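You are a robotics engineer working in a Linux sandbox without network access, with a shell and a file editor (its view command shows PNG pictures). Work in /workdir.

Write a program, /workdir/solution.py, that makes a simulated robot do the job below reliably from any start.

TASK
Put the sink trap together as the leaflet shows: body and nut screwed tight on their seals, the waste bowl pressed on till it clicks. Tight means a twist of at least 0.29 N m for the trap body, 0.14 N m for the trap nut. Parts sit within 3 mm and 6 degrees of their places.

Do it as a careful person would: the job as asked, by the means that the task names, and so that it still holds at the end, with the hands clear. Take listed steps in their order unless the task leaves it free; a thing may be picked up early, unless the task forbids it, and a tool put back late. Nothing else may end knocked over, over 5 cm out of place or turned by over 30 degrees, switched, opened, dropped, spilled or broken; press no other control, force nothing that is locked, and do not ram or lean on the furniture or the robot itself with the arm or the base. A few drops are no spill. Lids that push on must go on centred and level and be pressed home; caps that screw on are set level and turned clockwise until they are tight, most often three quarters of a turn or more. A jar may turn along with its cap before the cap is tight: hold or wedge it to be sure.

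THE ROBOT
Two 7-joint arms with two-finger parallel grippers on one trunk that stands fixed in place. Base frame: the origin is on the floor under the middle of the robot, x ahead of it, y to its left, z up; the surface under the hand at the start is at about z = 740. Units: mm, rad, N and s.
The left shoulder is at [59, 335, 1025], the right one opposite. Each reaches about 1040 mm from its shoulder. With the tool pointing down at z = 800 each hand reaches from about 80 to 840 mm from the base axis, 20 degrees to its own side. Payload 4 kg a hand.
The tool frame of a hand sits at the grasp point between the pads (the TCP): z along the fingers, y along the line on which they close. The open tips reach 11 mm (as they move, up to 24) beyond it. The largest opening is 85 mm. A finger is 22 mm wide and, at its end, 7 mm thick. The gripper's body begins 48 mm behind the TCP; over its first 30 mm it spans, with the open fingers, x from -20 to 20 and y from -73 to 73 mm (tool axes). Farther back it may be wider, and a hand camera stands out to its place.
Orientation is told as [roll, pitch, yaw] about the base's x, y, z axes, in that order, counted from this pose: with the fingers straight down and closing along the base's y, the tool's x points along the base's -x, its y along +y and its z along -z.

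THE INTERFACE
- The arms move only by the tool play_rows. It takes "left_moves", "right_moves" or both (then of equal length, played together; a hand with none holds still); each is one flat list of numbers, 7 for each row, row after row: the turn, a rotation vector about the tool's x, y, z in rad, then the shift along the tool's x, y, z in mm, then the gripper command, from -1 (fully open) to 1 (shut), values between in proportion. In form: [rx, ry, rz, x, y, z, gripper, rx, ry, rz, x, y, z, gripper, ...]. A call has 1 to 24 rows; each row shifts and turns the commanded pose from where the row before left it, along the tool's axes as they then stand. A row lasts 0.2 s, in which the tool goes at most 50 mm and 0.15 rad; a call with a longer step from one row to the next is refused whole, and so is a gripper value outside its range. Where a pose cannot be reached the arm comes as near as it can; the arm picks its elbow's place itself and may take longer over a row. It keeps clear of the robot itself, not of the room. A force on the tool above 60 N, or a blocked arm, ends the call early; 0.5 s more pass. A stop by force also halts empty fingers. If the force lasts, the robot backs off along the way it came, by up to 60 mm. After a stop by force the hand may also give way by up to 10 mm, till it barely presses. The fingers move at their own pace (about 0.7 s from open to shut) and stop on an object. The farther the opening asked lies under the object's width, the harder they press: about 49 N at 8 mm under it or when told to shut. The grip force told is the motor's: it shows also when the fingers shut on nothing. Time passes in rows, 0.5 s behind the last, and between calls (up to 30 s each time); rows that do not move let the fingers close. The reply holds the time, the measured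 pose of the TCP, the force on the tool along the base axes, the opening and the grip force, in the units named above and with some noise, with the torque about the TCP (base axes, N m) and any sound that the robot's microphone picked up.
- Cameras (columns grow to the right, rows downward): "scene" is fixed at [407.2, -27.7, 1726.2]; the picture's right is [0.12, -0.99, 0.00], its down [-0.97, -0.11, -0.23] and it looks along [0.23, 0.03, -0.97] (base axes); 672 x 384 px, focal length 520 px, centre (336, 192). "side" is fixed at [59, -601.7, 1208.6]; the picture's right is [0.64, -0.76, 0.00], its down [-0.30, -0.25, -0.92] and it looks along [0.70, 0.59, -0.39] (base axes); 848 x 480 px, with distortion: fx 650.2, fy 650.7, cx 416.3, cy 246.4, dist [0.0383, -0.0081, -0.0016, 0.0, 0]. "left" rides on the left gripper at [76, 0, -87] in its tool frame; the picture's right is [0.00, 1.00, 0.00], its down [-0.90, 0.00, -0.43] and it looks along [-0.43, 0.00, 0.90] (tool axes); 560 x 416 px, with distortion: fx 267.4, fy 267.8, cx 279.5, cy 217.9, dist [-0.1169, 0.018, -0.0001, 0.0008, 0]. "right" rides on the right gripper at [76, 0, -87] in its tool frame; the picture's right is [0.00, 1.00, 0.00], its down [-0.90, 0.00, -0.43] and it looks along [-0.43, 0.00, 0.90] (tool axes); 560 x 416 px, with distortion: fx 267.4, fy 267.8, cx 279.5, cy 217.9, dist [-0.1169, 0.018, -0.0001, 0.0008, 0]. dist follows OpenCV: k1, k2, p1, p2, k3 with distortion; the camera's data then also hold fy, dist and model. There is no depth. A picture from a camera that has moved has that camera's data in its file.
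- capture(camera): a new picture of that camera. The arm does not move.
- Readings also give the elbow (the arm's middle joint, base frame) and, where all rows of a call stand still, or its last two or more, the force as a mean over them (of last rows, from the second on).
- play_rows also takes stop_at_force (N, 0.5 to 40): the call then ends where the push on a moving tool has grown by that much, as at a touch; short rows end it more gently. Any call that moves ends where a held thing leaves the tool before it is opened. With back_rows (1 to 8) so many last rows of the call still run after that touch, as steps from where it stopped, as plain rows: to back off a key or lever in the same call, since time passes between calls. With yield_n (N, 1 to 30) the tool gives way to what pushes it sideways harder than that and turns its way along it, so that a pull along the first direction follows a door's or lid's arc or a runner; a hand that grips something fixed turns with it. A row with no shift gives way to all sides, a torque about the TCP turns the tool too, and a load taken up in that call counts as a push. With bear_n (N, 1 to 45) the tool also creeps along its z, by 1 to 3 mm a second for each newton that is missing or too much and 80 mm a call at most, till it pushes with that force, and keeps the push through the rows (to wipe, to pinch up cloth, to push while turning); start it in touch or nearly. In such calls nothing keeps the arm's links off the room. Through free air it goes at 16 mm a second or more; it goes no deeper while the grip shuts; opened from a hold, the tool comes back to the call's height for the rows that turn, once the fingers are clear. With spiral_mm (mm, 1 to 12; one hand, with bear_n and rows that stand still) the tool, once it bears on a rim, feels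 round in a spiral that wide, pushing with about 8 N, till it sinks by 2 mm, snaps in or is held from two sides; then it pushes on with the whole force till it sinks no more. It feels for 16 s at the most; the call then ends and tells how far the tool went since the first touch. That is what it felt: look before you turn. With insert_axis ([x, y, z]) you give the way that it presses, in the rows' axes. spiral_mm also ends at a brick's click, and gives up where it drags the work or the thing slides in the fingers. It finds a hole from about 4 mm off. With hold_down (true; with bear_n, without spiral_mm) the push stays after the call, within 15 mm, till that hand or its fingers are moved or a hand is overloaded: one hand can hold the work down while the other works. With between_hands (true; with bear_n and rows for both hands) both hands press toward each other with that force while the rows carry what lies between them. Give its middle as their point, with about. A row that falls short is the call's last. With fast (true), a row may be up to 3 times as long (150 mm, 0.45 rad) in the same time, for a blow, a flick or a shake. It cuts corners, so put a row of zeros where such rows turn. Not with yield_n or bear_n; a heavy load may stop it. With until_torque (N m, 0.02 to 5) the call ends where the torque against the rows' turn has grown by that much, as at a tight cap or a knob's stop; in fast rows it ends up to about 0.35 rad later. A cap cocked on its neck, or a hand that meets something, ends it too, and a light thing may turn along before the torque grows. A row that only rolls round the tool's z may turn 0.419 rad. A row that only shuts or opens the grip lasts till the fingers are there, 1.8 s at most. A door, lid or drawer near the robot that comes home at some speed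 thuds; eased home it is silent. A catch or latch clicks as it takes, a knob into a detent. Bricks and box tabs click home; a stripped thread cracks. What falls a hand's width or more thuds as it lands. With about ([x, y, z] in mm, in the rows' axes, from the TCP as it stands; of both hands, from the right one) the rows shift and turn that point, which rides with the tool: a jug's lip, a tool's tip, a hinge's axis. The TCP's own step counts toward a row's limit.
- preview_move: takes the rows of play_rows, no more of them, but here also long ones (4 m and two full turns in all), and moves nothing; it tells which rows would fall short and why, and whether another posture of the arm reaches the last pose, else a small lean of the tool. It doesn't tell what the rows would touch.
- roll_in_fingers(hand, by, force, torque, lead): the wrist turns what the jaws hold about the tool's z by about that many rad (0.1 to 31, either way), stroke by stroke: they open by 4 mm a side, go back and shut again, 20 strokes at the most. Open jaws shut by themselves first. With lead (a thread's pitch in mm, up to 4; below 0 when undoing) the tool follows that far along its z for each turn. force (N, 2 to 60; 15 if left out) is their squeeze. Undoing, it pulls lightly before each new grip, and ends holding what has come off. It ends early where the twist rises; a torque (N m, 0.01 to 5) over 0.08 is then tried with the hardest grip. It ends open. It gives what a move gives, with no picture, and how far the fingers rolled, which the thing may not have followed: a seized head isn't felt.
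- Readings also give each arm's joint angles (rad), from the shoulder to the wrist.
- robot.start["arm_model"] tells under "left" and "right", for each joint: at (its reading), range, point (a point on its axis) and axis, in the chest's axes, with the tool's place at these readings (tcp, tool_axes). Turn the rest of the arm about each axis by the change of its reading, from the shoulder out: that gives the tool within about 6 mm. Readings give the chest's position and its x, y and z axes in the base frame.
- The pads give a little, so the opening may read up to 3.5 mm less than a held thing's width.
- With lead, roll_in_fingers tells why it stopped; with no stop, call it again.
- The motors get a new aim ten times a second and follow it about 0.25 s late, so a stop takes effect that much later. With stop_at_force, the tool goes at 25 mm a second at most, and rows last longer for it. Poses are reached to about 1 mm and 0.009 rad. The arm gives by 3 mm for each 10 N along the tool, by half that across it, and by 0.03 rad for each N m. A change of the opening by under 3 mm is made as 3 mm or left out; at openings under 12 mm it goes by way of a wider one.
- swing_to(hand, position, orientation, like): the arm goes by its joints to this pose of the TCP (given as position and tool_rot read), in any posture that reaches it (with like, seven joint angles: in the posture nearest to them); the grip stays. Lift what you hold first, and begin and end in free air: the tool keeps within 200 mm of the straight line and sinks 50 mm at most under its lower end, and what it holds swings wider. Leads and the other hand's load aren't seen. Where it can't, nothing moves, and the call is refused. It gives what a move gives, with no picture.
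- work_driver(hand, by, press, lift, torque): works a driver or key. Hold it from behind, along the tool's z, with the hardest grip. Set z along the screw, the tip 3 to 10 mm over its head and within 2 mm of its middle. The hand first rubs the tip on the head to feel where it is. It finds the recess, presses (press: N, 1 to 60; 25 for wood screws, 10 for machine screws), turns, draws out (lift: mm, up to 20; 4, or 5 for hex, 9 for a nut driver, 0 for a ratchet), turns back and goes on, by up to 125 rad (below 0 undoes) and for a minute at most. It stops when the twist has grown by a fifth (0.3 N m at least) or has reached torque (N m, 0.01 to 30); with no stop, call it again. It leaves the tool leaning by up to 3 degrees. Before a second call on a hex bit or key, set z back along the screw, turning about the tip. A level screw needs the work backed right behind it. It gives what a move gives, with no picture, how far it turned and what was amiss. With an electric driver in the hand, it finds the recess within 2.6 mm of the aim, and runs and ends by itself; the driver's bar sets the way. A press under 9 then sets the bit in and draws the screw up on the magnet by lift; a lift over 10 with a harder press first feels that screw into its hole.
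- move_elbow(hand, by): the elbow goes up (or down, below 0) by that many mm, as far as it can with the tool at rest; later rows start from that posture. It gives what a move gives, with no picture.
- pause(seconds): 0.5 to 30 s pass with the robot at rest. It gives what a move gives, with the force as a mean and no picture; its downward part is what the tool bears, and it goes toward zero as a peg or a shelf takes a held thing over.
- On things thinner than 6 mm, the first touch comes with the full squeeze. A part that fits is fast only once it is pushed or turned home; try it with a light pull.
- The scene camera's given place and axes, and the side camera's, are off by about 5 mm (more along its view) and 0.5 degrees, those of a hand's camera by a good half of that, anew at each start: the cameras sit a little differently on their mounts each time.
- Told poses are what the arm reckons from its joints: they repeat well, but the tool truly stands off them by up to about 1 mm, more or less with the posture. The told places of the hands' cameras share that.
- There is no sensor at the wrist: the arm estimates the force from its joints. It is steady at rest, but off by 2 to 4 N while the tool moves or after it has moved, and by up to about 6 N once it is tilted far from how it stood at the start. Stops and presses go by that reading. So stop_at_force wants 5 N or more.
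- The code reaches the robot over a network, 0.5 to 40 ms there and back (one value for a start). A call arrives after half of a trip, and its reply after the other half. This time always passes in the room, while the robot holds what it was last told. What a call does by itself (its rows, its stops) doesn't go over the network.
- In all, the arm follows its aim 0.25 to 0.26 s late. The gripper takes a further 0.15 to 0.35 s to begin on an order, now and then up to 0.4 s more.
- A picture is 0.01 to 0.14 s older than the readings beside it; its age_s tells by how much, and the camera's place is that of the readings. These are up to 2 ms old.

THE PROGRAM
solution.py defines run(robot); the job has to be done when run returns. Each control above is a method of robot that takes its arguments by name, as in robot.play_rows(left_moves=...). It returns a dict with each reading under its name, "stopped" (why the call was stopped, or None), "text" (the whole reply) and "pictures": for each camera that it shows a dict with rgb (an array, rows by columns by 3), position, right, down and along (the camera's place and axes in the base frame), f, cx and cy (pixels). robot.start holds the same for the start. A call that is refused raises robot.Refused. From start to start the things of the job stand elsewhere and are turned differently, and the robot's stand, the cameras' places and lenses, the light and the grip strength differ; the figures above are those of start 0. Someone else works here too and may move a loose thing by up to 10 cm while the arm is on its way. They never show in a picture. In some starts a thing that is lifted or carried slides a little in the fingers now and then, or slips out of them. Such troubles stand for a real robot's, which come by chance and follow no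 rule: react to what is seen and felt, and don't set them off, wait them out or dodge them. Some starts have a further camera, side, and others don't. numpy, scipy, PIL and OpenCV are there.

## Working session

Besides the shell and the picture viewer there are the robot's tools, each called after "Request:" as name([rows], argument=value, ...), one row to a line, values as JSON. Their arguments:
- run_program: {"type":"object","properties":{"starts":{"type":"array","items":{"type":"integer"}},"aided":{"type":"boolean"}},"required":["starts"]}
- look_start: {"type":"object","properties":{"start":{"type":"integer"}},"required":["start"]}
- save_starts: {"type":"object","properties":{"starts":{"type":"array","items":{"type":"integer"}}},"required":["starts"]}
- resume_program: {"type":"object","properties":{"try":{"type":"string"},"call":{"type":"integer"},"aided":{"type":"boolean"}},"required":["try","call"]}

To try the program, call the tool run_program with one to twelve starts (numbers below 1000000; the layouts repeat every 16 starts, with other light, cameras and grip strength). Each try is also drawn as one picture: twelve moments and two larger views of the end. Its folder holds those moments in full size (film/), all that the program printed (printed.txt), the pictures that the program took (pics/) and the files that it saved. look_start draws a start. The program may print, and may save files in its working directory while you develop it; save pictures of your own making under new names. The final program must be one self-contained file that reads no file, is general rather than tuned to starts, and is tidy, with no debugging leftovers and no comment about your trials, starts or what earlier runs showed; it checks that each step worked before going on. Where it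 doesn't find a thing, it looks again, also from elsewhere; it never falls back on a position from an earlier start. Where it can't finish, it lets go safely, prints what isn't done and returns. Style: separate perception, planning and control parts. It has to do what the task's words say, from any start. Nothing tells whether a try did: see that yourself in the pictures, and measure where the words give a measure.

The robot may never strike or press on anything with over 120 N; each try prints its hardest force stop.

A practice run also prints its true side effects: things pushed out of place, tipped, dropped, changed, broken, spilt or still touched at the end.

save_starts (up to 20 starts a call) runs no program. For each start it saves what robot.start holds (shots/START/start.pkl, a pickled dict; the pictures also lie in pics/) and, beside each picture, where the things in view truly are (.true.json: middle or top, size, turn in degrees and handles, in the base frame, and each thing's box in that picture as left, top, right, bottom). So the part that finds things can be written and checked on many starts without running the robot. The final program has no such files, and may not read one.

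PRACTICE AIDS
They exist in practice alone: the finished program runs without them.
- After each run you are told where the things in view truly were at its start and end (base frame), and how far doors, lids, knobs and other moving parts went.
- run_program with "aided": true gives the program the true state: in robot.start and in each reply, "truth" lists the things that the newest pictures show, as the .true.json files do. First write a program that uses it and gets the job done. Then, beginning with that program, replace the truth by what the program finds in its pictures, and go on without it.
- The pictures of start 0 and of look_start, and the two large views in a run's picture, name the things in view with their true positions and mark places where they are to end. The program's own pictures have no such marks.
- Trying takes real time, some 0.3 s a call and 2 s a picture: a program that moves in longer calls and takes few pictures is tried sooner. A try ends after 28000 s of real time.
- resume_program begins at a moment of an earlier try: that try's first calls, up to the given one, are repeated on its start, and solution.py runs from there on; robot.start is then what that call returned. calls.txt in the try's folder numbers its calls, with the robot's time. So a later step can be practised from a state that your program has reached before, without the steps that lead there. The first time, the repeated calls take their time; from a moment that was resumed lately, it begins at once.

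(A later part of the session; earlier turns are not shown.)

Request:
run_program(starts=[0,1,2,3,4,6,7,8,9,10,11,12], aided=true)

```text
start 0: the program ran to its end; ended at 902 s after 574 calls; force stops 0; side effects: none; picture: runs/038_start0/film.png
truly, at the start (base frame, mm): trap cup middle [624.0, -96.0, 767.0], turned -7.0 degrees; cup seal middle [598.0, 141.0, 754.0], turned -92.0 degrees; dip pipe middle [697.0, 123.0, 794.0], turned -92.0 degrees; pipe seal middle [602.0, 237.0, 755.0], turned -92.0 degrees; waste strainer middle [702.0, -248.0, 752.0], turned -96.0 degrees; waste stopper middle [597.0, -332.0, 760.0], turned -96.0 degrees; trap body middle [693.0, 217.0, 781.0], turned -92.0 degrees; trap nut middle [607.0, -236.0, 755.0], turned -96.0 degrees; waste bowl middle [693.0, -339.0, 765.0], turned -96.0 degrees; parts tray middle [648.0, 187.0, 746.0], turned -92.0 degrees; parts tray middle [650.0, -289.0, 746.0], turned -96.0 degrees
truly, at the end (base frame, mm): trap cup middle [418.0, 0.0, 767.0], turned -7.0 degrees; cup seal middle [419.0, -1.0, 779.0], turned -95.0 degrees; dip pipe middle [418.0, 0.0, 861.0], turned -100.0 degrees; pipe seal middle [418.0, -1.0, 858.0], turned -100.0 degrees; waste strainer middle [395.0, -141.0, 748.0], turned -6.0 degrees; waste stopper middle [395.0, -140.0, 759.0], turned -10.0 degrees; trap body middle [418.0, -14.0, 818.0], turned -93.0 degrees; trap nut middle [418.0, 0.0, 854.0], turned -110.0 degrees; waste bowl middle [418.0, 0.0, 916.0], turned -100.0 degrees; parts tray middle [648.0, 187.0, 746.0], turned -92.0 degrees; parts tray middle [650.0, -288.0, 746.0], turned -96.0 degrees; rinsing trough middle [342.0, 285.0, 525.0], turned -90.0 degrees; parts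 tray middle [460.0, 285.0, 506.0], turned -90.0 degrees
 stopper 0.72 [ 372.4 -137.7  740.2] tilt0.0 err[-0.6  1.3  0.1] tt0
[514  825.6]   find_near 514r 0.0s: stopper 0.72 [ 373.1 -137.9  739.1] tilt0.0 err[ 0.1  1.1 -1. ] tt0
[520  831.6]   d_in_hand 520r 0.1s: stopper 0.53 [ 375.5 -137.8  757.7] tilt0.1 err[ 2.5  0.2 -4.4] tt1
[523  836.4]   _and_load 522r,523l 1.1s: trap 0.59 [418.    1.1 739.9] tilt0.0 sp-94 err[-0.   1.1 -0.1] tt0 || stopper 0.61 [416.2   1.5 957.3] tilt0.2 err[0.3 0.5 0.2] tt1
[532  843.2]   _and_load 531r,532l 1.1s: trap 0.60 [418.4   0.8 740. ] tilt0.0 sp-94 err[ 0.4  0.8 -0. ] tt0 || stopper 0.63 [417.9   1.4 944.3] tilt0.4 err[-0.2  1.4  0.2] tt1
[546  858.5]   and_rider 545r,546l 1.1s: trap 0.61 [417.9   0.5 739.8] tilt0.0 sp-93 err[-0.1  0.5 -0.2] tt0 || stopper 0.47 [417.9   0.3 931.2] tilt0.3 err[-1.1  0.2  5.1] tt0
[546  858.5] TROUBLE the waste stopper is not in its place
fit stopper: the waste stopper is not in its place
[548  861.8] ===== fit_stopper
[551  862.6]   and_rider 550r,551l 1.3s: trap 0.60 [417.6   0.5 739.8] tilt0.0 sp-93 err[-0.4  0.5 -0.2] tt0 || stopper 0.47 [419.4   2.5 926.1] tilt6.5 err[ 0.3  0.7 -0.1] tt0
[558  874.2]   d_in_hand 558r 0.1s: stopper 0.45 [418.9  13.2 956.7] tilt24.2 err[-0.3  5.7  2.2] tt0
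[561  879.4]   _and_load 560r,561l 1.0s: trap 0.58 [417.1   1.1 739.9] tilt0.0 sp-92 err[-0.9  1.1 -0.1] tt0 || stopper 0.32 [429.    0.4 943.4] tilt0.7 err[  5.2  -0.5 -10.7] tt24
[561  879.4] TROUBLE the waste stopper does not sit in the fingers as it should
fit stopper: the waste stopper does not sit in the fingers as it should
[568  893.4] ===== fit_stopper
[570  895.1]   find_near 570r 0.0s: stopper 0.58 [ 397.9 -140.8  741. ] tilt0.0 err[ 2.9 -0.8 -2.1] tt0
[574  901.6]   find_near 574r 0.0s: stopper 0.42 [ 398.2 -137.9  740. ] tilt0.0 err[ 3.2  2.1 -3.1] tt0
[574  901.6] TROUBLE the waste stopper is no longer where it was
fit stopper: the waste stopper is no longer where it was
Not done: fit stopper, stand clear
real 1499 cpu 47 pics 134
  T trap cup [418.0, 0.0, 767.0] [740.0, 794.0] tilt 0;  T cup seal [419.0, -1.0, 779.0] [776.0, 781.0] tilt 0;  T trap body [418.0, -14.0, 818.0] [781.0, 855.0] tilt 0;  T dip pipe [418.0, 0.0, 861.0] [811.0, 911.0] tilt 0;  T pipe seal [418.0, -1.0, 858.0] [855.0, 861.0] tilt 0;  T trap nut [418.0, 0.0, 854.0] [843.0, 865.0] tilt 0;  T waste bowl [418.0, 0.0, 916.0] [895.0, 937.0] tilt 0;  T waste strainer [395.0, -141.0, 748.0] [740.0, 757.0] tilt 0;  T waste stopper [395.0, -140.0, 759.0] [743.0, 775.0] tilt 0;

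start 1: the program ran to its end; ended at 417 s after 351 calls; force stops 0; side effects: none; picture: runs/038_start1/film.png
truly, at the start (base frame, mm): trap cup middle [539.0, -64.0, 767.0], turned 4.0 degrees; cup seal middle [553.0, 78.0, 754.0], turned -86.0 degrees; dip pipe middle [654.0, 70.0, 794.0], turned -86.0 degrees; pipe seal middle [547.0, 173.0, 755.0], turned -86.0 degrees; waste strainer middle [633.0, -284.0, 752.0], turned -93.0 degrees; waste stopper middle [532.0, -372.0, 760.0], turned -93.0 degrees; trap body middle [639.0, 164.0, 781.0], turned -86.0 degrees; trap nut middle [537.0, -276.0, 755.0], turned -93.0 degrees; waste bowl middle [628.0, -376.0, 765.0], turned -93.0 degrees; parts tray middle [583.0, -327.0, 746.0], turned -93.0 degrees; parts tray middle [598.0, 129.0, 746.0], turned -86.0 degrees; leaflet middle [835.0, -124.0, 873.0], turned -86.0 degrees
truly, at the end (base frame, mm): trap cup middle [418.0, -3.0, 767.0], turned -2.0 degrees; cup seal middle [419.0, -4.0, 781.0], turned -90.0 degrees; dip pipe middle [654.0, 70.0, 794.0], turned -86.0 degrees; pipe seal middle [547.0, 173.0, 755.0], turned -86.0 degrees; waste strainer middle [633.0, -284.0, 752.0], turned -93.0 degrees; waste stopper middle [532.0, -372.0, 760.0], turned -93.0 degrees; trap body middle [639.0, 164.0, 781.0], turned -86.0 degrees; trap nut middle [537.0, -276.0, 755.0], turned -93.0 degrees; waste bowl middle [628.0, -376.0, 765.0], turned -93.0 degrees; parts tray middle [598.0, 129.0, 746.0], turned -86.0 degrees; parts tray middle [583.0, -327.0, 746.0], turned -93.0 degrees; leaflet middle [835.0, -124.0, 873.0], turned -86.0 degrees; parts tray middle [410.0, 235.0, 506.0], turned -90.0 degrees
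ot go down to its seat
[280  339.3] ===== fit_cup_seal
[283  340.6]   and_rider 282l,283r 0.4s: trap 0.81 [416.6   0.1 740. ] tilt0.0 err[-0.4  0.1  0. ] tt0 || seal 0.65 [417.9  -1.  780.4] tilt2.4 err[-0.2 -0.  -1.2] tt1
[285  340.6]   and_rider 284l,285r 0.2s: trap 0.80 [416.5  -0.1 740. ] tilt0.0 err[-0.5 -0.1  0. ] tt0 || seal 0.68 [417.5  -1.  781.3] tilt2.0 err[-0.5 -0.  -0.3] tt1
   ! [291  351.4] play l n2  [416.8, -0.8, 806.2] [-0.003, 0.0, -0.004] F[0.6, -0.5, 1.0] T0.17 g51.2 stopped in row 2 (left hand): the held thing left the tool; the commanded pose is now the measured one 
[296  354.5]   and_rider 295l,296r 0.3s: trap 0.80 [416.8  -0.7 740.1] tilt0.0 err[-0.2 -0.7  0.1] tt0 || seal 0.61 [417.5  -1.5 781.1] tilt2.0 err[-0.4 -0.5  0.4] tt1
[312  371.7]   and_rider 311l,312r 0.3s: trap 0.79 [416.7  -0.8 739.9] tilt0.0 err[-1.3  0.2 -0.1] tt0 || seal 0.64 [417.5  -1.7 780.2] tilt1.7 err[-0.4  0.3 -0.4] tt1
[326  387.1]   and_rider 325l,326r 0.3s: trap 0.80 [417.1  -1.7 740. ] tilt0.0 err[-0.9  0.3  0. ] tt0 || seal 0.60 [417.9  -2.3 780.6] tilt2.8 err[-1.1 -0.4 -0. ] tt0
   ! [337  400.6] play l n2  [417.7, -2.5, 804.9] [0.002, -0.007, 0.0] F[-0.3, -0.3, 2.5] T0.2 g50.4 stopped in row 2 (left hand): the held thing left the tool; the commanded pose is now the measured one 
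[342  403.8]   and_rider 341l,342r 0.2s: trap 0.79 [417.3  -2.7 739.9] tilt0.0 err[-0.7  0.3 -0.1] tt0 || seal 0.61 [418.1  -3.3 779.7] tilt2.8 err[-0.9  0.6  0.1] tt0
   ! [348  414.1] play l n2  [417.5, -3.1, 804.1] [0.0, 0.002, -0.002] F[0.0, -0.2, -0.7] T0.12 g51.2 stopped in row 2 (left hand): the held thing left the tool; the commanded pose is now the measured one 
[351  417.2] TROUBLE the cup seal does not go down to its seat
fit cup seal: the cup seal does not go down to its seat
Not done: fit cup seal, fit body, tighten body, turn spout away, fit pipe, fit pipe seal, fit nut, fit bowl, fit strainer, fit stopper, stand clear
real 520 cpu 22 pics 68
  T trap cup [418.0, -3.0, 767.0] [740.0, 794.0] tilt 0;  T cup seal [419.0, -4.0, 781.0] [779.0, 784.0] tilt 0;  T trap body [639.0, 164.0, 781.0] [744.0, 818.0] tilt 0;  T dip pipe [654.0, 70.0, 794.0] [744.0, 844.0] tilt 0;  T pipe seal [547.0, 173.0, 755.0] [752.0, 758.0] tilt 0;  T trap nut [537.0, -276.0, 755.0] [744.0, 766.0] tilt 0;  T waste bowl [628.0, -376.0, 765.0] [744.0, 786.0] tilt 0;  T waste strainer [633.0, -284.0, 752.0] [744.0, 761.0] tilt 0;  T waste stopper [532.0, -372.0, 760.0] [744.0, 776.0] tilt 0;

start 2: the program ran to its end; ended at 937 s after 616 calls; force stops 0; side effects: none; picture: runs/038_start2/film.png
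truly, at the start (base frame, mm): trap cup middle [598.0, -34.0, 767.0], turned -38.0 degrees; cup seal middle [579.0, 167.0, 754.0], turned -105.0 degrees; dip pipe middle [671.0, 127.0, 794.0], turned -105.0 degrees; pipe seal middle [604.0, 259.0, 755.0], turned -105.0 degrees; waste strainer middle [685.0, -195.0, 752.0], turned -83.0 degrees; waste stopper middle [602.0, -301.0, 760.0], turned -83.0 degrees; trap body middle [689.0, 220.0, 781.0], turned -105.0 degrees; trap nut middle [590.0, -206.0, 755.0], turned -83.0 degrees; waste bowl middle [697.0, -287.0, 765.0], turned -83.0 degrees; parts tray middle [638.0, 200.0, 746.0], turned -105.0 degrees; parts tray middle [644.0, -247.0, 746.0], turned -83.0 degrees
truly, at the end (base frame, mm): trap cup middle [421.0, -1.0, 767.0], turned -20.0 degrees; cup seal middle [423.0, -2.0, 779.0], turned -86.0 degrees; dip pipe middle [421.0, -1.0, 861.0], turned -104.0 degrees; pipe seal middle [422.0, -1.0, 858.0], turned -101.0 degrees; waste strainer middle [421.0, -1.0, 932.0], turned -79.0 degrees; waste stopper middle [422.0, 0.0, 942.0], turned -81.0 degrees; trap body middle [422.0, -15.0, 818.0], turned -88.0 degrees; trap nut middle [421.0, -1.0, 854.0], turned -76.0 degrees; waste bowl middle [421.0, -1.0, 916.0], turned -79.0 degrees; parts tray middle [638.0, 200.0, 746.0], turned -105.0 degrees; parts tray middle [644.0, -247.0, 746.0], turned -83.0 degrees
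67  874.6]   _and_load 566r,567l 1.0s: trap 0.56 [421.   -1.6 740. ] tilt0.0 sp-88 err[-0.  -0.6  0. ] tt0 || strainer 0.55 [421.4  -2.  951.6] tilt0.2 err[ 0.4 -0.9 -0.9] tt2
[571  877.5]   _and_load 570r,571l 0.9s: trap 0.55 [420.9  -1.8 739.9] tilt0.0 sp-88 err[-0.1 -0.8 -0.1] tt0 || strainer 0.56 [420.2  -1.4 942.5] tilt0.4 err[-0.7 -1.4  0. ] tt1
[579  887.7]   and_rider 578r,579l 0.9s: trap 0.56 [421.6  -1.8 740. ] tilt0.0 sp-88 err[-0.4 -0.8 -0. ] tt0 || strainer 0.59 [422.   -1.7 922.5] tilt0.2 err[ 0.  -0.7 -1. ] tt0
[580  889.7] ===== fit_stopper
[582  893.9]   find_near 582r 0.0s: stopper 0.67 [ 601.8 -301.7  743.8] tilt0.0 err[-0.2 -0.7 -0.3] tt0
[586  900.2]   find_near 586r 0.0s: stopper 0.63 [ 602.5 -301.8  743.1] tilt0.0 err[ 0.5 -0.8 -1. ] tt0
[593  907.3]   d_in_hand 593r 0.0s: stopper 0.60 [ 603.8 -302.3  761.3] tilt0.3 err[ 0.8 -0.2 -0.8] tt1
[597  913.9]   _and_load 596r,597l 1.1s: trap 0.56 [421.8  -1.9 739.9] tilt0.0 sp-88 err[-0.2 -0.9 -0.1] tt0 || stopper 0.67 [420.1  -1.9 956.4] tilt0.3 err[ 0.2 -0.9  0.3] tt1
[600  916.2]   _and_load 599r,600l 1.1s: trap 0.57 [421.9  -1.7 739.9] tilt0.0 sp-88 err[-0.1 -0.7 -0.1] tt0 || stopper 0.67 [422.1  -1.9 944.1] tilt0.5 err[-0. -1. -0.] tt1
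[607  926.2]   and_rider 606r,607l 1.1s: trap 0.52 [421.9  -1.2 739.8] tilt0.0 sp-88 err[ 0.9 -0.2 -0.2] tt0 || stopper 0.51 [421.7  -0.7 928.1] tilt0.7 err[-0.3 -0.9  2. ] tt0
[607  926.2] TROUBLE the waste stopper is not in its place
fit stopper: the waste stopper is not in its place
[609  929.5] ===== fit_stopper
[612  930.5]   and_rider 611r,612l 1.3s: trap 0.54 [422.1  -1.2 739.8] tilt0.0 sp-89 err[ 1.1 -0.2 -0.2] tt0 || stopper 0.54 [421.9  -0.3 927.6] tilt2.3 err[-0.5 -0.8  1.5] tt0
[614  930.5]   and_rider 613r,614l 1.1s: trap 0.54 [422.2  -1.  739.8] tilt0.0 sp-89 err[ 1.2 -0.  -0.2] tt0 || stopper 0.48 [422.2  -0.9 926.4] tilt0.3 err[ 0.2 -1.   0.3] tt0
[615  934.1] ===== stand_clear
The trap is put together.
real 1544 cpu 48 pics 147
  T trap cup [421.0, -1.0, 767.0] [740.0, 794.0] tilt 0;  T cup seal [423.0, -2.0, 779.0] [776.0, 781.0] tilt 0;  T trap body [422.0, -15.0, 818.0] [781.0, 855.0] tilt 0;  T dip pipe [421.0, -1.0, 861.0] [811.0, 911.0] tilt 0;  T pipe seal [422.0, -1.0, 858.0] [855.0, 861.0] tilt 0;  T trap nut [421.0, -1.0, 854.0] [843.0, 865.0] tilt 0;  T waste bowl [421.0, -1.0, 916.0] [895.0, 937.0] tilt 0;  T waste strainer [421.0, -1.0, 932.0] [923.0, 940.0] tilt 0;  T waste stopper [422.0, 0.0, 942.0] [926.0, 958.0] tilt 0;

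start 3: the program ran to its end; ended at 813 s after 496 calls; force stops 0; side effects: none; picture: runs/038_start3/film.png
truly, at the start (base frame, mm): trap cup middle [625.0, 40.0, 767.0], turned 70.0 degrees; cup seal middle [587.0, 227.0, 754.0], turned -90.0 degrees; dip pipe middle [687.0, 213.0, 794.0], turned -90.0 degrees; pipe seal middle [587.0, 323.0, 755.0], turned -90.0 degrees; waste strainer middle [683.0, -129.0, 752.0], turned -90.0 degrees; waste stopper middle [587.0, -223.0, 760.0], turned -90.0 degrees; trap body middle [679.0, 308.0, 781.0], turned -90.0 degrees; trap nut middle [587.0, -127.0, 755.0], turned -90.0 degrees; waste bowl middle [683.0, -221.0, 765.0], turned -90.0 degrees; parts tray middle [635.0, -175.0, 746.0], turned -90.0 degrees; parts tray middle [635.0, 275.0, 746.0], turned -90.0 degrees; leaflet middle [889.0, -25.0, 873.0], turned -78.0 degrees
truly, at the end (base frame, mm): trap cup middle [419.0, -1.0, 767.0], turned 74.0 degrees; cup seal middle [420.0, 0.0, 779.0], turned -85.0 degrees; dip pipe middle [418.0, -1.0, 861.0], turned -90.0 degrees; pipe seal middle [419.0, -1.0, 858.0], turned -99.0 degrees; waste strainer middle [419.0, -1.0, 932.0], turned -90.0 degrees; waste stopper middle [587.0, -223.0, 760.0], turned -90.0 degrees; trap body middle [419.0, -14.0, 818.0], turned -89.0 degrees; trap nut middle [419.0, -1.0, 854.0], turned -90.0 degrees; waste bowl middle [418.0, -1.0, 916.0], turned -90.0 degrees; parts tray middle [635.0, 275.0, 746.0], turned -90.0 degrees; parts tray middle [635.0, -175.0, 746.0], turned -90.0 degrees; leaflet middle [889.0, -25.0, 873.0], turned -78.0 degrees
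.59 [418.5  -1.2 739.9] tilt0.0 sp-88 err[-0.5 -0.2 -0.1] tt0 || bowl 0.57 [418.6  -1.6 913.9] tilt0.4 err[-0.3  0.5 -0.2] tt1
[447  744.1]   and_rider 446r,447l 0.6s: trap 0.60 [418.4  -0.9 740. ] tilt0.0 sp-89 err[-0.6  0.1 -0. ] tt0 || bowl 0.63 [418.6  -0.7 896.4] tilt0.2 err[-0.5  0.3  0.3] tt0
   ! [454  755.5] play r n8 {'bear_n': 32} [418.9, -0.5, 959.0] [-0.002, -0.007, 0.002] F[-2.7, -2.9, 32.7] T0.17 g43.9  heard: snap
[458  757.9]   and_rider 457r,458l 0.6s: trap 0.60 [418.5  -0.5 739.9] tilt0.0 sp-89 err[-0.5  0.5 -0.1] tt0 || bowl 0.64 [418.5   0.  895.2] tilt0.8 err[-0.6  0.7  0.1] tt0
[459  759.6] ===== fit_strainer
[462  765.2]   find_near 462r 0.0s: strainer 0.68 [ 682.7 -128.3  743.3] tilt0.0 err[-0.3  0.7 -0.2] tt0
[466  771.7]   find_near 466r 0.0s: strainer 0.71 [ 682.8 -128.3  744.3] tilt0.0 err[-0.2  0.7  0.8] tt0
[472  778.9]   d_in_hand 472r 0.1s: strainer 0.56 [ 683.1 -127.6  761.1] tilt0.8 err[0.2 0.4 0.6] tt0
[475  784.1]   _and_load 474r,475l 0.9s: trap 0.57 [418.6  -0.2 740.1] tilt0.0 sp-89 err[-0.4  0.8  0.1] tt0 || strainer 0.55 [417.8   0.5 952. ] tilt0.1 err[-0.2  0.5  1.5] tt1
[482  789.1]   _and_load 481r,482l 1.0s: trap 0.57 [418.4  -0.4 740. ] tilt0.0 sp-89 err[-0.6  0.6 -0. ] tt0 || strainer 0.55 [418.8  -0.6 939.9] tilt0.4 err[-0.3  0.4  0.4] tt1
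[489  798.7]   and_rider 488r,489l 1.0s: trap 0.55 [418.6  -0.5 740.1] tilt0.0 sp-89 err[-0.4  0.5  0.1] tt0 || strainer 0.57 [419.   -0.4 923.4] tilt0.4 err[ 0.   0.6 -0.1] tt0
[490  800.8] ===== fit_stopper
[491  803.9] TROUBLE the right hand does not reach where it should
fit stopper: the right hand does not reach where it should
[493  809.9] ===== fit_stopper
[494  810.7] TROUBLE the right hand does not reach where it should
fit stopper: the right hand does not reach where it should
fit stopper: the right hand does not reach where it should
fit stopper: the right hand does not reach where it should
Not done: fit stopper, stand clear
real 1418 cpu 45 pics 114
  T trap cup [419.0, -1.0, 767.0] [740.0, 794.0] tilt 0;  T cup seal [420.0, 0.0, 779.0] [776.0, 781.0] tilt 0;  T trap body [419.0, -14.0, 818.0] [781.0, 855.0] tilt 0;  T dip pipe [418.0, -1.0, 861.0] [811.0, 911.0] tilt 0;  T pipe seal [419.0, -1.0, 858.0] [855.0, 861.0] tilt 0;  T trap nut [419.0, -1.0, 854.0] [843.0, 865.0] tilt 0;  T waste bowl [418.0, -1.0, 916.0] [895.0, 937.0] tilt 0;  T waste strainer [419.0, -1.0, 932.0] [923.0, 940.0] tilt 0;  T waste stopper [587.0, -223.0, 760.0] [744.0, 776.0] tilt 0;

start 4: the program ran to its end; ended at 970 s after 617 calls; force stops 0; side effects: none; picture: runs/038_start4/film.png
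truly, at the start (base frame, mm): trap cup middle [622.0, 25.0, 767.0], turned -168.0 degrees; cup seal middle [619.0, 204.0, 754.0], turned -77.0 degrees; dip pipe middle [720.0, 213.0, 794.0], turned -77.0 degrees; pipe seal middle [597.0, 297.0, 755.0], turned -77.0 degrees; waste strainer middle [686.0, -174.0, 752.0], turned -91.0 degrees; waste stopper middle [589.0, -267.0, 760.0], turned -91.0 degrees; trap body middle [691.0, 303.0, 781.0], turned -77.0 degrees; trap nut middle [590.0, -171.0, 755.0], turned -91.0 degrees; waste bowl middle [685.0, -266.0, 765.0], turned -91.0 degrees; parts tray middle [638.0, -219.0, 746.0], turned -91.0 degrees; parts tray middle [655.0, 261.0, 746.0], turned -77.0 degrees
truly, at the end (base frame, mm): trap cup middle [421.0, 0.0, 767.0], turned -178.0 degrees; cup seal middle [422.0, 0.0, 779.0], turned -89.0 degrees; dip pipe middle [420.0, 0.0, 861.0], turned -78.0 degrees; pipe seal middle [420.0, -1.0, 858.0], turned -75.0 degrees; waste strainer middle [416.0, -1.0, 942.0], turned 1.0 degrees; waste stopper middle [419.0, 0.0, 952.0], turned 1.0 degrees; trap body middle [421.0, -14.0, 818.0], turned -88.0 degrees; trap nut middle [421.0, 0.0, 854.0], turned -93.0 degrees; waste bowl middle [420.0, 0.0, 916.0], turned -91.0 degrees; parts tray middle [655.0, 261.0, 746.0], turned -77.0 degrees; parts tray middle [638.0, -220.0, 746.0], turned -91.0 degrees
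opper does not sit in the fingers as it should
[567  906.3] ===== fit_stopper
[569  908.0]   find_near 569r 0.0s: stopper 0.60 [ 383.7 -139.4  741.3] tilt0.0 err[ 2.7 -0.4 -1.8] tt0
[573  913.9]   find_near 573r 0.0s: stopper 0.57 [ 385.  -139.5  737.4] tilt0.0 err[ 4.  -0.5 -5.7] tt0
[579  919.6]   d_in_hand 579r 0.1s: stopper 0.40 [ 374.3 -142.3  765.4] tilt17.1 err[-2.1 -0.4  0.6] tt0
[582  924.1]   _and_load 581r,582l 1.1s: trap 0.56 [419.9  -1.7 740. ] tilt0.0 sp-88 err[-0.1 -0.7 -0. ] tt0 || stopper 0.31 [424.4  -1.2 944.3] tilt4.9 err[ 3.7  0.7 -8.9] tt17
[582  924.1] TROUBLE the waste stopper does not sit in the fingers as it should
fit stopper: the waste stopper does not sit in the fingers as it should
[589  938.4] ===== fit_stopper
[591  939.7]   find_near 591r 0.0s: stopper 0.62 [ 390.1 -142.7  740.9] tilt0.0 err[ 2.1 -0.7 -2.2] tt0
[595  945.6]   find_near 595r 0.0s: stopper 0.51 [ 391.4 -140.6  740.7] tilt0.0 err[ 3.4  1.4 -2.4] tt0
[601  951.7]   d_in_hand 601r 0.0s: stopper 0.45 [ 392.5 -140.1  765.4] tilt9.6 err[2.9 0.4 0.1] tt0
[604  955.8]   _and_load 603r,604l 1.0s: trap 0.55 [420.4  -2.2 740. ] tilt0.0 sp-88 err[ 0.4 -1.2 -0. ] tt0 || stopper 0.43 [419.4  -1.5 949.8] tilt5.1 err[ 4.8 -0.4 -4.3] tt10
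[607  957.8]   _and_load 606r,607l 1.0s: trap 0.56 [420.3  -2.3 740. ] tilt0.0 sp-88 err[ 0.3 -1.3  0. ] tt0 || stopper 0.35 [424.   -2.4 934.7] tilt4.3 err[  9.2  -0.4 -12.5] tt4
[610  960.0]   _and_load 609r,610l 1.0s: trap 0.54 [420.4  -1.9 740. ] tilt0.0 sp-88 err[ 0.4 -0.9 -0. ] tt0 || stopper 0.36 [420.2  -2.3 943.8] tilt0.0 err[ 10.2  -0.3 -11.3] tt0
[617  970.0]   and_rider 616r,617l 1.0s: trap 0.56 [420.7  -1.9 739.9] tilt0.0 sp-88 err[-0.3 -1.9 -0.1] tt0 || stopper 0.34 [420.4  -2.  935.8] tilt0.3 err[ 1.5 -1.9 -0.3] tt21
[617  970.0] TROUBLE the waste stopper does not sit on the trap as it should
fit stopper: the waste stopper does not sit on the trap as it should
Not done: fit stopper, stand clear
real 1626 cpu 54 pics 147
  T trap cup [421.0, 0.0, 767.0] [740.0, 794.0] tilt 0;  T cup seal [422.0, 0.0, 779.0] [776.0, 781.0] tilt 0;  T trap body [421.0, -14.0, 818.0] [781.0, 855.0] tilt 0;  T dip pipe [420.0, 0.0, 861.0] [811.0, 911.0] tilt 0;  T pipe seal [420.0, -1.0, 858.0] [855.0, 861.0] tilt 0;  T trap nut [421.0, 0.0, 854.0] [843.0, 865.0] tilt 0;  T waste bowl [420.0, 0.0, 916.0] [895.0, 937.0] tilt 0;  T waste strainer [416.0, -1.0, 942.0] [923.0, 962.0] tilt 22;  T waste stopper [419.0, 0.0, 952.0] [930.0, 975.0] tilt 21;

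start 6: the program ran to its end; ended at 174 s after 113 calls; force stops 0; side effects: trap tray1 is still touched; picture: runs/038_start6/film.png
truly, at the start (base frame, mm): trap cup middle [566.0, -140.0, 767.0], turned -15.0 degrees; cup seal middle [618.0, 75.0, 754.0], turned -78.0 degrees; dip pipe middle [719.0, 83.0, 794.0], turned -78.0 degrees; pipe seal middle [597.0, 169.0, 755.0], turned -78.0 degrees; waste strainer middle [687.0, -304.0, 752.0], turned -81.0 degrees; waste stopper middle [607.0, -412.0, 760.0], turned -81.0 degrees; trap body middle [690.0, 173.0, 781.0], turned -78.0 degrees; trap nut middle [592.0, -317.0, 755.0], turned -81.0 degrees; waste bowl middle [701.0, -395.0, 765.0], turned -81.0 degrees; parts tray middle [647.0, -357.0, 746.0], turned -81.0 degrees; parts tray middle [654.0, 132.0, 746.0], turned -78.0 degrees; leaflet middle [911.0, -158.0, 873.0], turned -87.0 degrees
truly, at the end (base frame, mm): 
617.3  74.5 752.7] tilt0.0 err[-0.7 -0.5  1. ] tt0
[ 71  116.4]   find_near 071l 0.0s: seal 0.78 [617.7  74.6 752.2] tilt0.0 err[-0.3 -0.4  0.6] tt0
   ! [ 77  125.5] play l n16  [424.8, 25.4, 833.8] [0.004, -0.002, -0.002] F[1.4, 0.3, -0.9] T-0.13 g0.0 stopped in row 16 (left hand): the held thing left the tool; the commanded pose is now the measured one 
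[ 77  125.5] TROUBLE the cup seal slipped out of the fingers
fit cup seal: the cup seal slipped out of the fingers
[ 80  129.1] ===== fit_cup_seal
[ 83  130.8]   and_rider 082l,083r 0.4s: trap 0.76 [415.2  -0.5 740. ] tilt0.0 err[-0.8 -0.5 -0. ] tt0 || seal 0.00 [415.2   7.4 789. ] tilt0.3 err[-160.8   20.4   31.4] tt140
[ 85  135.4]   search 085l 0.3s: seal 0.79 [567.9 -18.4 746.6] tilt0.0 err[ -8.1  -5.4 -11.1] tt140
[ 87  138.9]   find_near 087l 0.0s: seal 0.88 [568.4 -22.1 741.5] tilt0.0 err[ -7.6  -9.1 -16.1] tt140
[ 91  145.6]   find_near 091l 0.0s: seal 0.61 [568.8 -21.9 740.1] tilt0.0 err[ -7.2  -8.9 -17.6] tt140
[ 93  147.9] TROUBLE the fingers came down on the cup seal
fit cup seal: the fingers came down on the cup seal
[ 95  151.0] ===== fit_cup_seal
[ 97  152.2]   find_near 097l 0.0s: seal 0.87 [568.5 -22.  740.6] tilt0.0 err[ -7.5  -9.  -17.1] tt140
[101  158.8]   find_near 101l 0.0s: seal 0.62 [568.7 -21.7 740.2] tilt0.0 err[ -7.3  -8.7 -17.5] tt140
[103  161.2] TROUBLE the fingers came down on the cup seal
fit cup seal: the fingers came down on the cup seal
[105  164.3] ===== fit_cup_seal
[107  165.4]   find_near 107l 0.0s: seal 0.88 [568.5 -22.4 740.6] tilt0.0 err[ -7.5  -9.4 -17.1] tt140
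[111  172.1]   find_near 111l 0.0s: seal 0.60 [568.6 -21.9 740.2] tilt0.0 err[ -7.4  -8.9 -17.4] tt140
[113  174.5] TROUBLE the fingers came down on the cup seal
fit cup seal: the fingers came down on the cup seal
Not done: fit cup seal, fit body, tighten body, turn spout away, fit pipe, fit pipe seal, fit nut, fit bowl, fit strainer, fit stopper, stand clear
real 198 cpu 15 pics 27
  T trap cup [416.0, 0.0, 767.0] [740.0, 794.0] tilt 0;  T cup seal [576.0, -13.0, 760.0] [732.0, 789.0] tilt 140;  T trap body [690.0, 173.0, 781.0] [744.0, 818.0] tilt 0;  T dip pipe [719.0, 83.0, 794.0] [744.0, 844.0] tilt 0;  T pipe seal [597.0, 169.0, 755.0] [752.0, 758.0] tilt 0;  T trap nut [592.0, -317.0, 755.0] [744.0, 766.0] tilt 0;  T waste bowl [701.0, -395.0, 765.0] [744.0, 786.0] tilt 0;  T waste strainer [687.0, -304.0, 752.0] [744.0, 761.0] tilt 0;  T waste stopper [607.0, -412.0, 760.0] [744.0, 776.0] tilt 0;

start 7: the program ran to its end; ended at 475 s after 388 calls; force stops 0; side effects: none; picture: runs/038_start7/film.png
truly, at the start (base frame, mm): trap cup middle [543.0, 25.0, 767.0], turned -78.0 degrees; cup seal middle [598.0, 173.0, 754.0], turned -105.0 degrees; dip pipe middle [691.0, 134.0, 794.0], turned -105.0 degrees; pipe seal middle [622.0, 266.0, 755.0], turned -105.0 degrees; waste strainer middle [683.0, -179.0, 752.0], turned -90.0 degrees; waste stopper middle [587.0, -273.0, 760.0], turned -90.0 degrees; trap body middle [707.0, 228.0, 781.0], turned -105.0 degrees; trap nut middle [587.0, -177.0, 755.0], turned -90.0 degrees; waste bowl middle [683.0, -271.0, 765.0], turned -90.0 degrees; parts tray middle [656.0, 208.0, 746.0], turned -105.0 degrees; parts tray middle [635.0, -225.0, 746.0], turned -90.0 degrees
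truly, at the end (base frame, mm): trap cup middle [418.0, -6.0, 767.0], turned -80.0 degrees; cup seal middle [420.0, -6.0, 781.0], turned -107.0 degrees; dip pipe middle [691.0, 134.0, 794.0], turned -105.0 degrees; pipe seal middle [622.0, 266.0, 755.0], turned -105.0 degrees; waste strainer middle [683.0, -179.0, 752.0], turned -90.0 degrees; waste stopper middle [587.0, -273.0, 760.0], turned -90.0 degrees; trap body middle [707.0, 228.0, 781.0], turned -105.0 degrees; trap nut middle [587.0, -177.0, 755.0], turned -90.0 degrees; waste bowl middle [683.0, -271.0, 765.0], turned -90.0 degrees; parts tray middle [635.0, -225.0, 746.0], turned -90.0 degrees; parts tray middle [656.0, 208.0, 746.0], turned -105.0 degrees
 go down to its seat
[332  408.0] ===== fit_cup_seal
[335  409.6]   and_rider 334l,335r 0.4s: trap 0.79 [418.3  -4.4 739.9] tilt0.0 err[ 0.3 -0.4 -0.1] tt0 || seal 0.55 [420.1  -5.  777.9] tilt3.6 err[ 0.9  0.1 -1.7] tt0
[337  409.6]   and_rider 336l,337r 0.3s: trap 0.79 [418.2  -4.3 739.9] tilt0.0 err[ 0.2 -0.3 -0.1] tt0 || seal 0.57 [419.1  -4.4 779.5] tilt2.5 err[ 0.1  0.5 -0.2] tt0
   ! [342  419.3] play l n2  [417.4, -4.2, 805.2] [0.0, -0.002, -0.005] F[1.7, 0.3, -0.9] T0.05 g51.3 stopped in row 2 (left hand): the held thing left the tool; the commanded pose is now the measured one 
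[347  422.4]   and_rider 346l,347r 0.2s: trap 0.79 [418.   -5.1 739.9] tilt0.0 err[ 0.  -0.1 -0.1] tt0 || seal 0.60 [418.9  -5.3 779.2] tilt2.2 err[-0.1 -0.4 -0.4] tt0
[357  435.0]   and_rider 356l,357r 0.3s: trap 0.79 [418.1  -4.9 739.9] tilt0.0 err[ 0.1  0.1 -0.1] tt0 || seal 0.59 [418.9  -5.2 778.7] tilt1.8 err[ 0.  -0.2  0.1] tt0
   ! [364  445.7] play l n2  [418.1, -5.1, 804.6] [-0.002, 0.004, 0.002] F[2.2, -2.4, 2.1] T0.09 g51.3 stopped in row 2 (left hand): the held thing left the tool; the commanded pose is now the measured one 
[369  448.9]   and_rider 368l,369r 0.3s: trap 0.79 [418.8  -5.4 739.9] tilt0.0 err[ 0.8 -0.4 -0.1] tt0 || seal 0.62 [419.8  -5.7 778.6] tilt1.4 err[ 0.8  0.3 -0.1] tt0
   ! [374  458.6] play l n2  [418.3, -6.2, 804.1] [-0.002, 0.0, 0.002] F[-0.2, 0.1, 0.1] T0.09 g51.3 stopped in row 2 (left hand): the held thing left the tool; the commanded pose is now the measured one 
[379  461.8]   and_rider 378l,379r 0.3s: trap 0.78 [418.4  -5.7 739.8] tilt0.0 err[ 0.4 -0.7 -0.2] tt0 || seal 0.60 [419.3  -6.  777.7] tilt1.8 err[ 0.3  0.  -0.9] tt0
[388  475.3] TROUBLE the cup seal does not go down to its seat
fit cup seal: the cup seal does not go down to its seat
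Not done: fit cup seal, fit body, tighten body, turn spout away, fit pipe, fit pipe seal, fit nut, fit bowl, fit strainer, fit stopper, stand clear
real 569 cpu 24 pics 83
  T trap cup [418.0, -6.0, 767.0] [740.0, 794.0] tilt 0;  T cup seal [420.0, -6.0, 781.0] [778.0, 783.0] tilt 0;  T trap body [707.0, 228.0, 781.0] [744.0, 818.0] tilt 0;  T dip pipe [691.0, 134.0, 794.0] [744.0, 844.0] tilt 0;  T pipe seal [622.0, 266.0, 755.0] [752.0, 758.0] tilt 0;  T trap nut [587.0, -177.0, 755.0] [744.0, 766.0] tilt 0;  T waste bowl [683.0, -271.0, 765.0] [744.0, 786.0] tilt 0;  T waste strainer [683.0, -179.0, 752.0] [744.0, 761.0] tilt 0;  T waste stopper [587.0, -273.0, 760.0] [744.0, 776.0] tilt 0;

start 8: the program ran to its end; ended at 112 s after 101 calls; force stops 0; side effects: none; picture: runs/038_start8/film.png
truly, at the start (base frame, mm): trap cup middle [632.0, -28.0, 767.0], turned -149.0 degrees; cup seal middle [571.0, 191.0, 754.0], turned -109.0 degrees; dip pipe middle [661.0, 145.0, 794.0], turned -109.0 degrees; pipe seal middle [602.0, 282.0, 755.0], turned -109.0 degrees; waste strainer middle [678.0, -195.0, 752.0], turned -85.0 degrees; waste stopper middle [590.0, -297.0, 760.0], turned -85.0 degrees; trap body middle [684.0, 237.0, 781.0], turned -109.0 degrees; trap nut middle [583.0, -201.0, 755.0], turned -85.0 degrees; waste bowl middle [686.0, -287.0, 765.0], turned -85.0 degrees; parts tray middle [632.0, 221.0, 746.0], turned -109.0 degrees; parts tray middle [634.0, -245.0, 746.0], turned -85.0 degrees
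truly, at the end (base frame, mm): trap cup middle [422.0, 0.0, 767.0], turned -148.0 degrees; cup seal middle [571.0, 191.0, 754.0], turned -109.0 degrees; dip pipe middle [661.0, 145.0, 794.0], turned -109.0 degrees; pipe seal middle [602.0, 282.0, 755.0], turned -109.0 degrees; waste strainer middle [678.0, -195.0, 752.0], turned -85.0 degrees; waste stopper middle [590.0, -297.0, 760.0], turned -85.0 degrees; trap body middle [684.0, 237.0, 781.0], turned -109.0 degrees; trap nut middle [583.0, -201.0, 755.0], turned -85.0 degrees; waste bowl middle [686.0, -287.0, 765.0], turned -85.0 degrees; parts tray middle [632.0, 221.0, 746.0], turned -109.0 degrees; parts tray middle [634.0, -245.0, 746.0], turned -85.0 degrees
ear 020r 0.1s: cup 0.77 [628.8 -31.2 735.6] tilt0.0 err[-3.2 -3.2 -4.4] tt0
[ 33   52.6]   find_near 033r 0.1s: cup 0.80 [419.5  -3.2 735.4] tilt0.0 err[-2.5 -3.2 -4.6] tt0
[ 44   62.9]   calibrate [2.62, 2.94, -4.63] [-0.01, 0.23, -0.43] 0.26
[ 44   62.9] TROUBLE the cup did not stay put while the camera was checked against it
set out cup: the cup did not stay put while the camera was checked against it
[ 47   66.7] ===== set_out_cup
[ 49   67.4]   find_near 049r 0.1s: cup 0.80 [419.1  -3.6 735.1] tilt0.0 err[-2.9 -3.6 -4.9] tt0
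[ 52   69.0]   find_near 052r 0.1s: cup 0.80 [419.1  -3.5 735.3] tilt0.0 err[-2.9 -3.5 -4.7] tt0
[ 63   79.4]   calibrate [2.04, 4.82, -4.84] [-0.07, 0.19, -0.25] 0.28
[ 63   79.4] TROUBLE the cup did not stay put while the camera was checked against it
set out cup: the cup did not stay put while the camera was checked against it
[ 66   83.2] ===== set_out_cup
[ 68   84.0]   find_near 068r 0.1s: cup 0.81 [418.3  -3.6 734.8] tilt0.0 err[-3.7 -3.6 -5.2] tt0
[ 71   85.5]   find_near 071r 0.1s: cup 0.81 [418.7  -3.7 735. ] tilt0.0 err[-3.3 -3.7 -5. ] tt0
[ 82   96.0]   calibrate [2.26, 3.45, -5.49] [-0.04, 0.2, -0.25] 0.26
[ 82   96.0] TROUBLE the cup did not stay put while the camera was checked against it
set out cup: the cup did not stay put while the camera was checked against it
[ 85   99.8] ===== set_out_cup
[ 87  100.5]   find_near 087r 0.1s: cup 0.81 [418.8  -3.5 735. ] tilt0.0 err[-3.2 -3.5 -5. ] tt0
[ 90  102.0]   find_near 090r 0.1s: cup 0.81 [419.   -3.5 735. ] tilt0.0 err[-3.  -3.5 -5. ] tt0
[101  112.4]   calibrate [2.52, 3.15, -5.68] [-0.0, 0.2, -0.22] 0.28
[101  112.4] TROUBLE the cup did not stay put while the camera was checked against it
set out cup: the cup did not stay put while the camera was checked against it
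Not done: set out cup, fit cup seal, fit body, tighten body, turn spout away, fit pipe, fit pipe seal, fit nut, fit bowl, fit strainer, fit stopper, stand clear
real 151 cpu 13 pics 28
  T trap cup [422.0, 0.0, 767.0] [740.0, 794.0] tilt 0;  T cup seal [571.0, 191.0, 754.0] [752.0, 757.0] tilt 0;  T trap body [684.0, 237.0, 781.0] [744.0, 818.0] tilt 0;  T dip pipe [661.0, 145.0, 794.0] [744.0, 844.0] tilt 0;  T pipe seal [602.0, 282.0, 755.0] [752.0, 758.0] tilt 0;  T trap nut [583.0, -201.0, 755.0] [744.0, 766.0] tilt 0;  T waste bowl [686.0, -287.0, 765.0] [744.0, 786.0] tilt 0;  T waste strainer [678.0, -195.0, 752.0] [744.0, 761.0] tilt 0;  T waste stopper [590.0, -297.0, 760.0] [744.0, 776.0] tilt 0;

start 9: the program ran to its end; ended at 945 s after 618 calls; force stops 0; side effects: none; picture: runs/038_start9/film.png
truly, at the start (base frame, mm): trap cup middle [587.0, 72.0, 767.0], turned 73.0 degrees; cup seal middle [547.0, 267.0, 754.0], turned -77.0 degrees; dip pipe middle [648.0, 276.0, 794.0], turned -77.0 degrees; pipe seal middle [526.0, 361.0, 755.0], turned -77.0 degrees; waste strainer middle [636.0, -116.0, 752.0], turned -97.0 degrees; waste stopper middle [529.0, -197.0, 760.0], turned -97.0 degrees; trap body middle [619.0, 366.0, 781.0], turned -77.0 degrees; trap nut middle [541.0, -102.0, 755.0], turned -97.0 degrees; waste bowl middle [625.0, -207.0, 765.0], turned -97.0 degrees; parts tray middle [583.0, 325.0, 746.0], turned -77.0 degrees; parts tray middle [583.0, -156.0, 746.0], turned -97.0 degrees; leaflet middle [848.0, 158.0, 873.0], turned -83.0 degrees
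truly, at the end (base frame, mm): trap cup middle [420.0, 2.0, 767.0], turned 53.0 degrees; cup seal middle [420.0, 0.0, 779.0], turned -103.0 degrees; dip pipe middle [419.0, 2.0, 861.0], turned -93.0 degrees; pipe seal middle [420.0, 1.0, 858.0], turned -94.0 degrees; waste strainer middle [420.0, 2.0, 932.0], turned -99.0 degrees; waste stopper middle [420.0, 3.0, 942.0], turned -100.0 degrees; trap body middle [417.0, -12.0, 818.0], turned -102.0 degrees; trap nut middle [420.0, 2.0, 854.0], turned -122.0 degrees; waste bowl middle [419.0, 2.0, 916.0], turned -99.0 degrees; parts tray middle [583.0, 325.0, 746.0], turned -77.0 degrees; parts tray middle [583.0, -156.0, 746.0], turned -97.0 degrees; leaflet middle [848.0, 158.0, 873.0], turned -83.0 degrees
te stopper is not in its place
[570  896.7] ===== fit_stopper
[573  897.6]   and_rider 572r,573l 1.4s: trap 0.57 [421.    2.3 740.1] tilt0.0 sp-78 err[-0.   0.3  0.1] tt0 || stopper 0.53 [422.8   2.  929.4] tilt1.0 err[ 0.6 -1.8  3.3] tt0
[580  906.0]   d_in_hand 580r 0.1s: stopper 0.56 [427.5   2.2 949.9] tilt11.4 err[2.3 0.2 0.5] tt0
[583  907.6]   _and_load 582r,583l 1.0s: trap 0.52 [421.4   2.1 740. ] tilt0.0 sp-78 err[0.4 0.1 0. ] tt0 || stopper 0.47 [422.5   2.5 949.4] tilt3.8 err[ 3.5  0.4 -3.8] tt11
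[586  909.6]   _and_load 585r,586l 1.1s: trap 0.53 [420.8   1.9 740.1] tilt0.0 sp-78 err[-0.2 -0.1  0.1] tt0 || stopper 0.52 [420.6   2.3 945.5] tilt0.7 err[ 3.4  0.3 -2.6] tt7
[593  919.1]   and_rider 592r,593l 1.0s: trap 0.55 [419.5   1.7 740. ] tilt0.0 sp-76 err[-0.5 -0.3  0. ] tt0 || stopper 0.45 [420.1   1.9 931.9] tilt0.7 err[-1.1 -1.2  5.8] tt0
[593  919.1] TROUBLE the waste stopper is not in its place
fit stopper: the waste stopper is not in its place
[595  922.3] ===== fit_stopper
[598  923.2]   and_rider 597r,598l 1.3s: trap 0.55 [420.3   1.9 740. ] tilt0.0 sp-78 err[ 0.3 -0.1  0. ] tt0 || stopper 0.52 [420.3   1.6 931.7] tilt1.3 err[-0.9 -1.7  5.6] tt0
[605  931.5]   d_in_hand 605r 0.1s: stopper 0.53 [426.7   1.2 943.5] tilt1.6 err[ 5.3  0.2 -3.6] tt1
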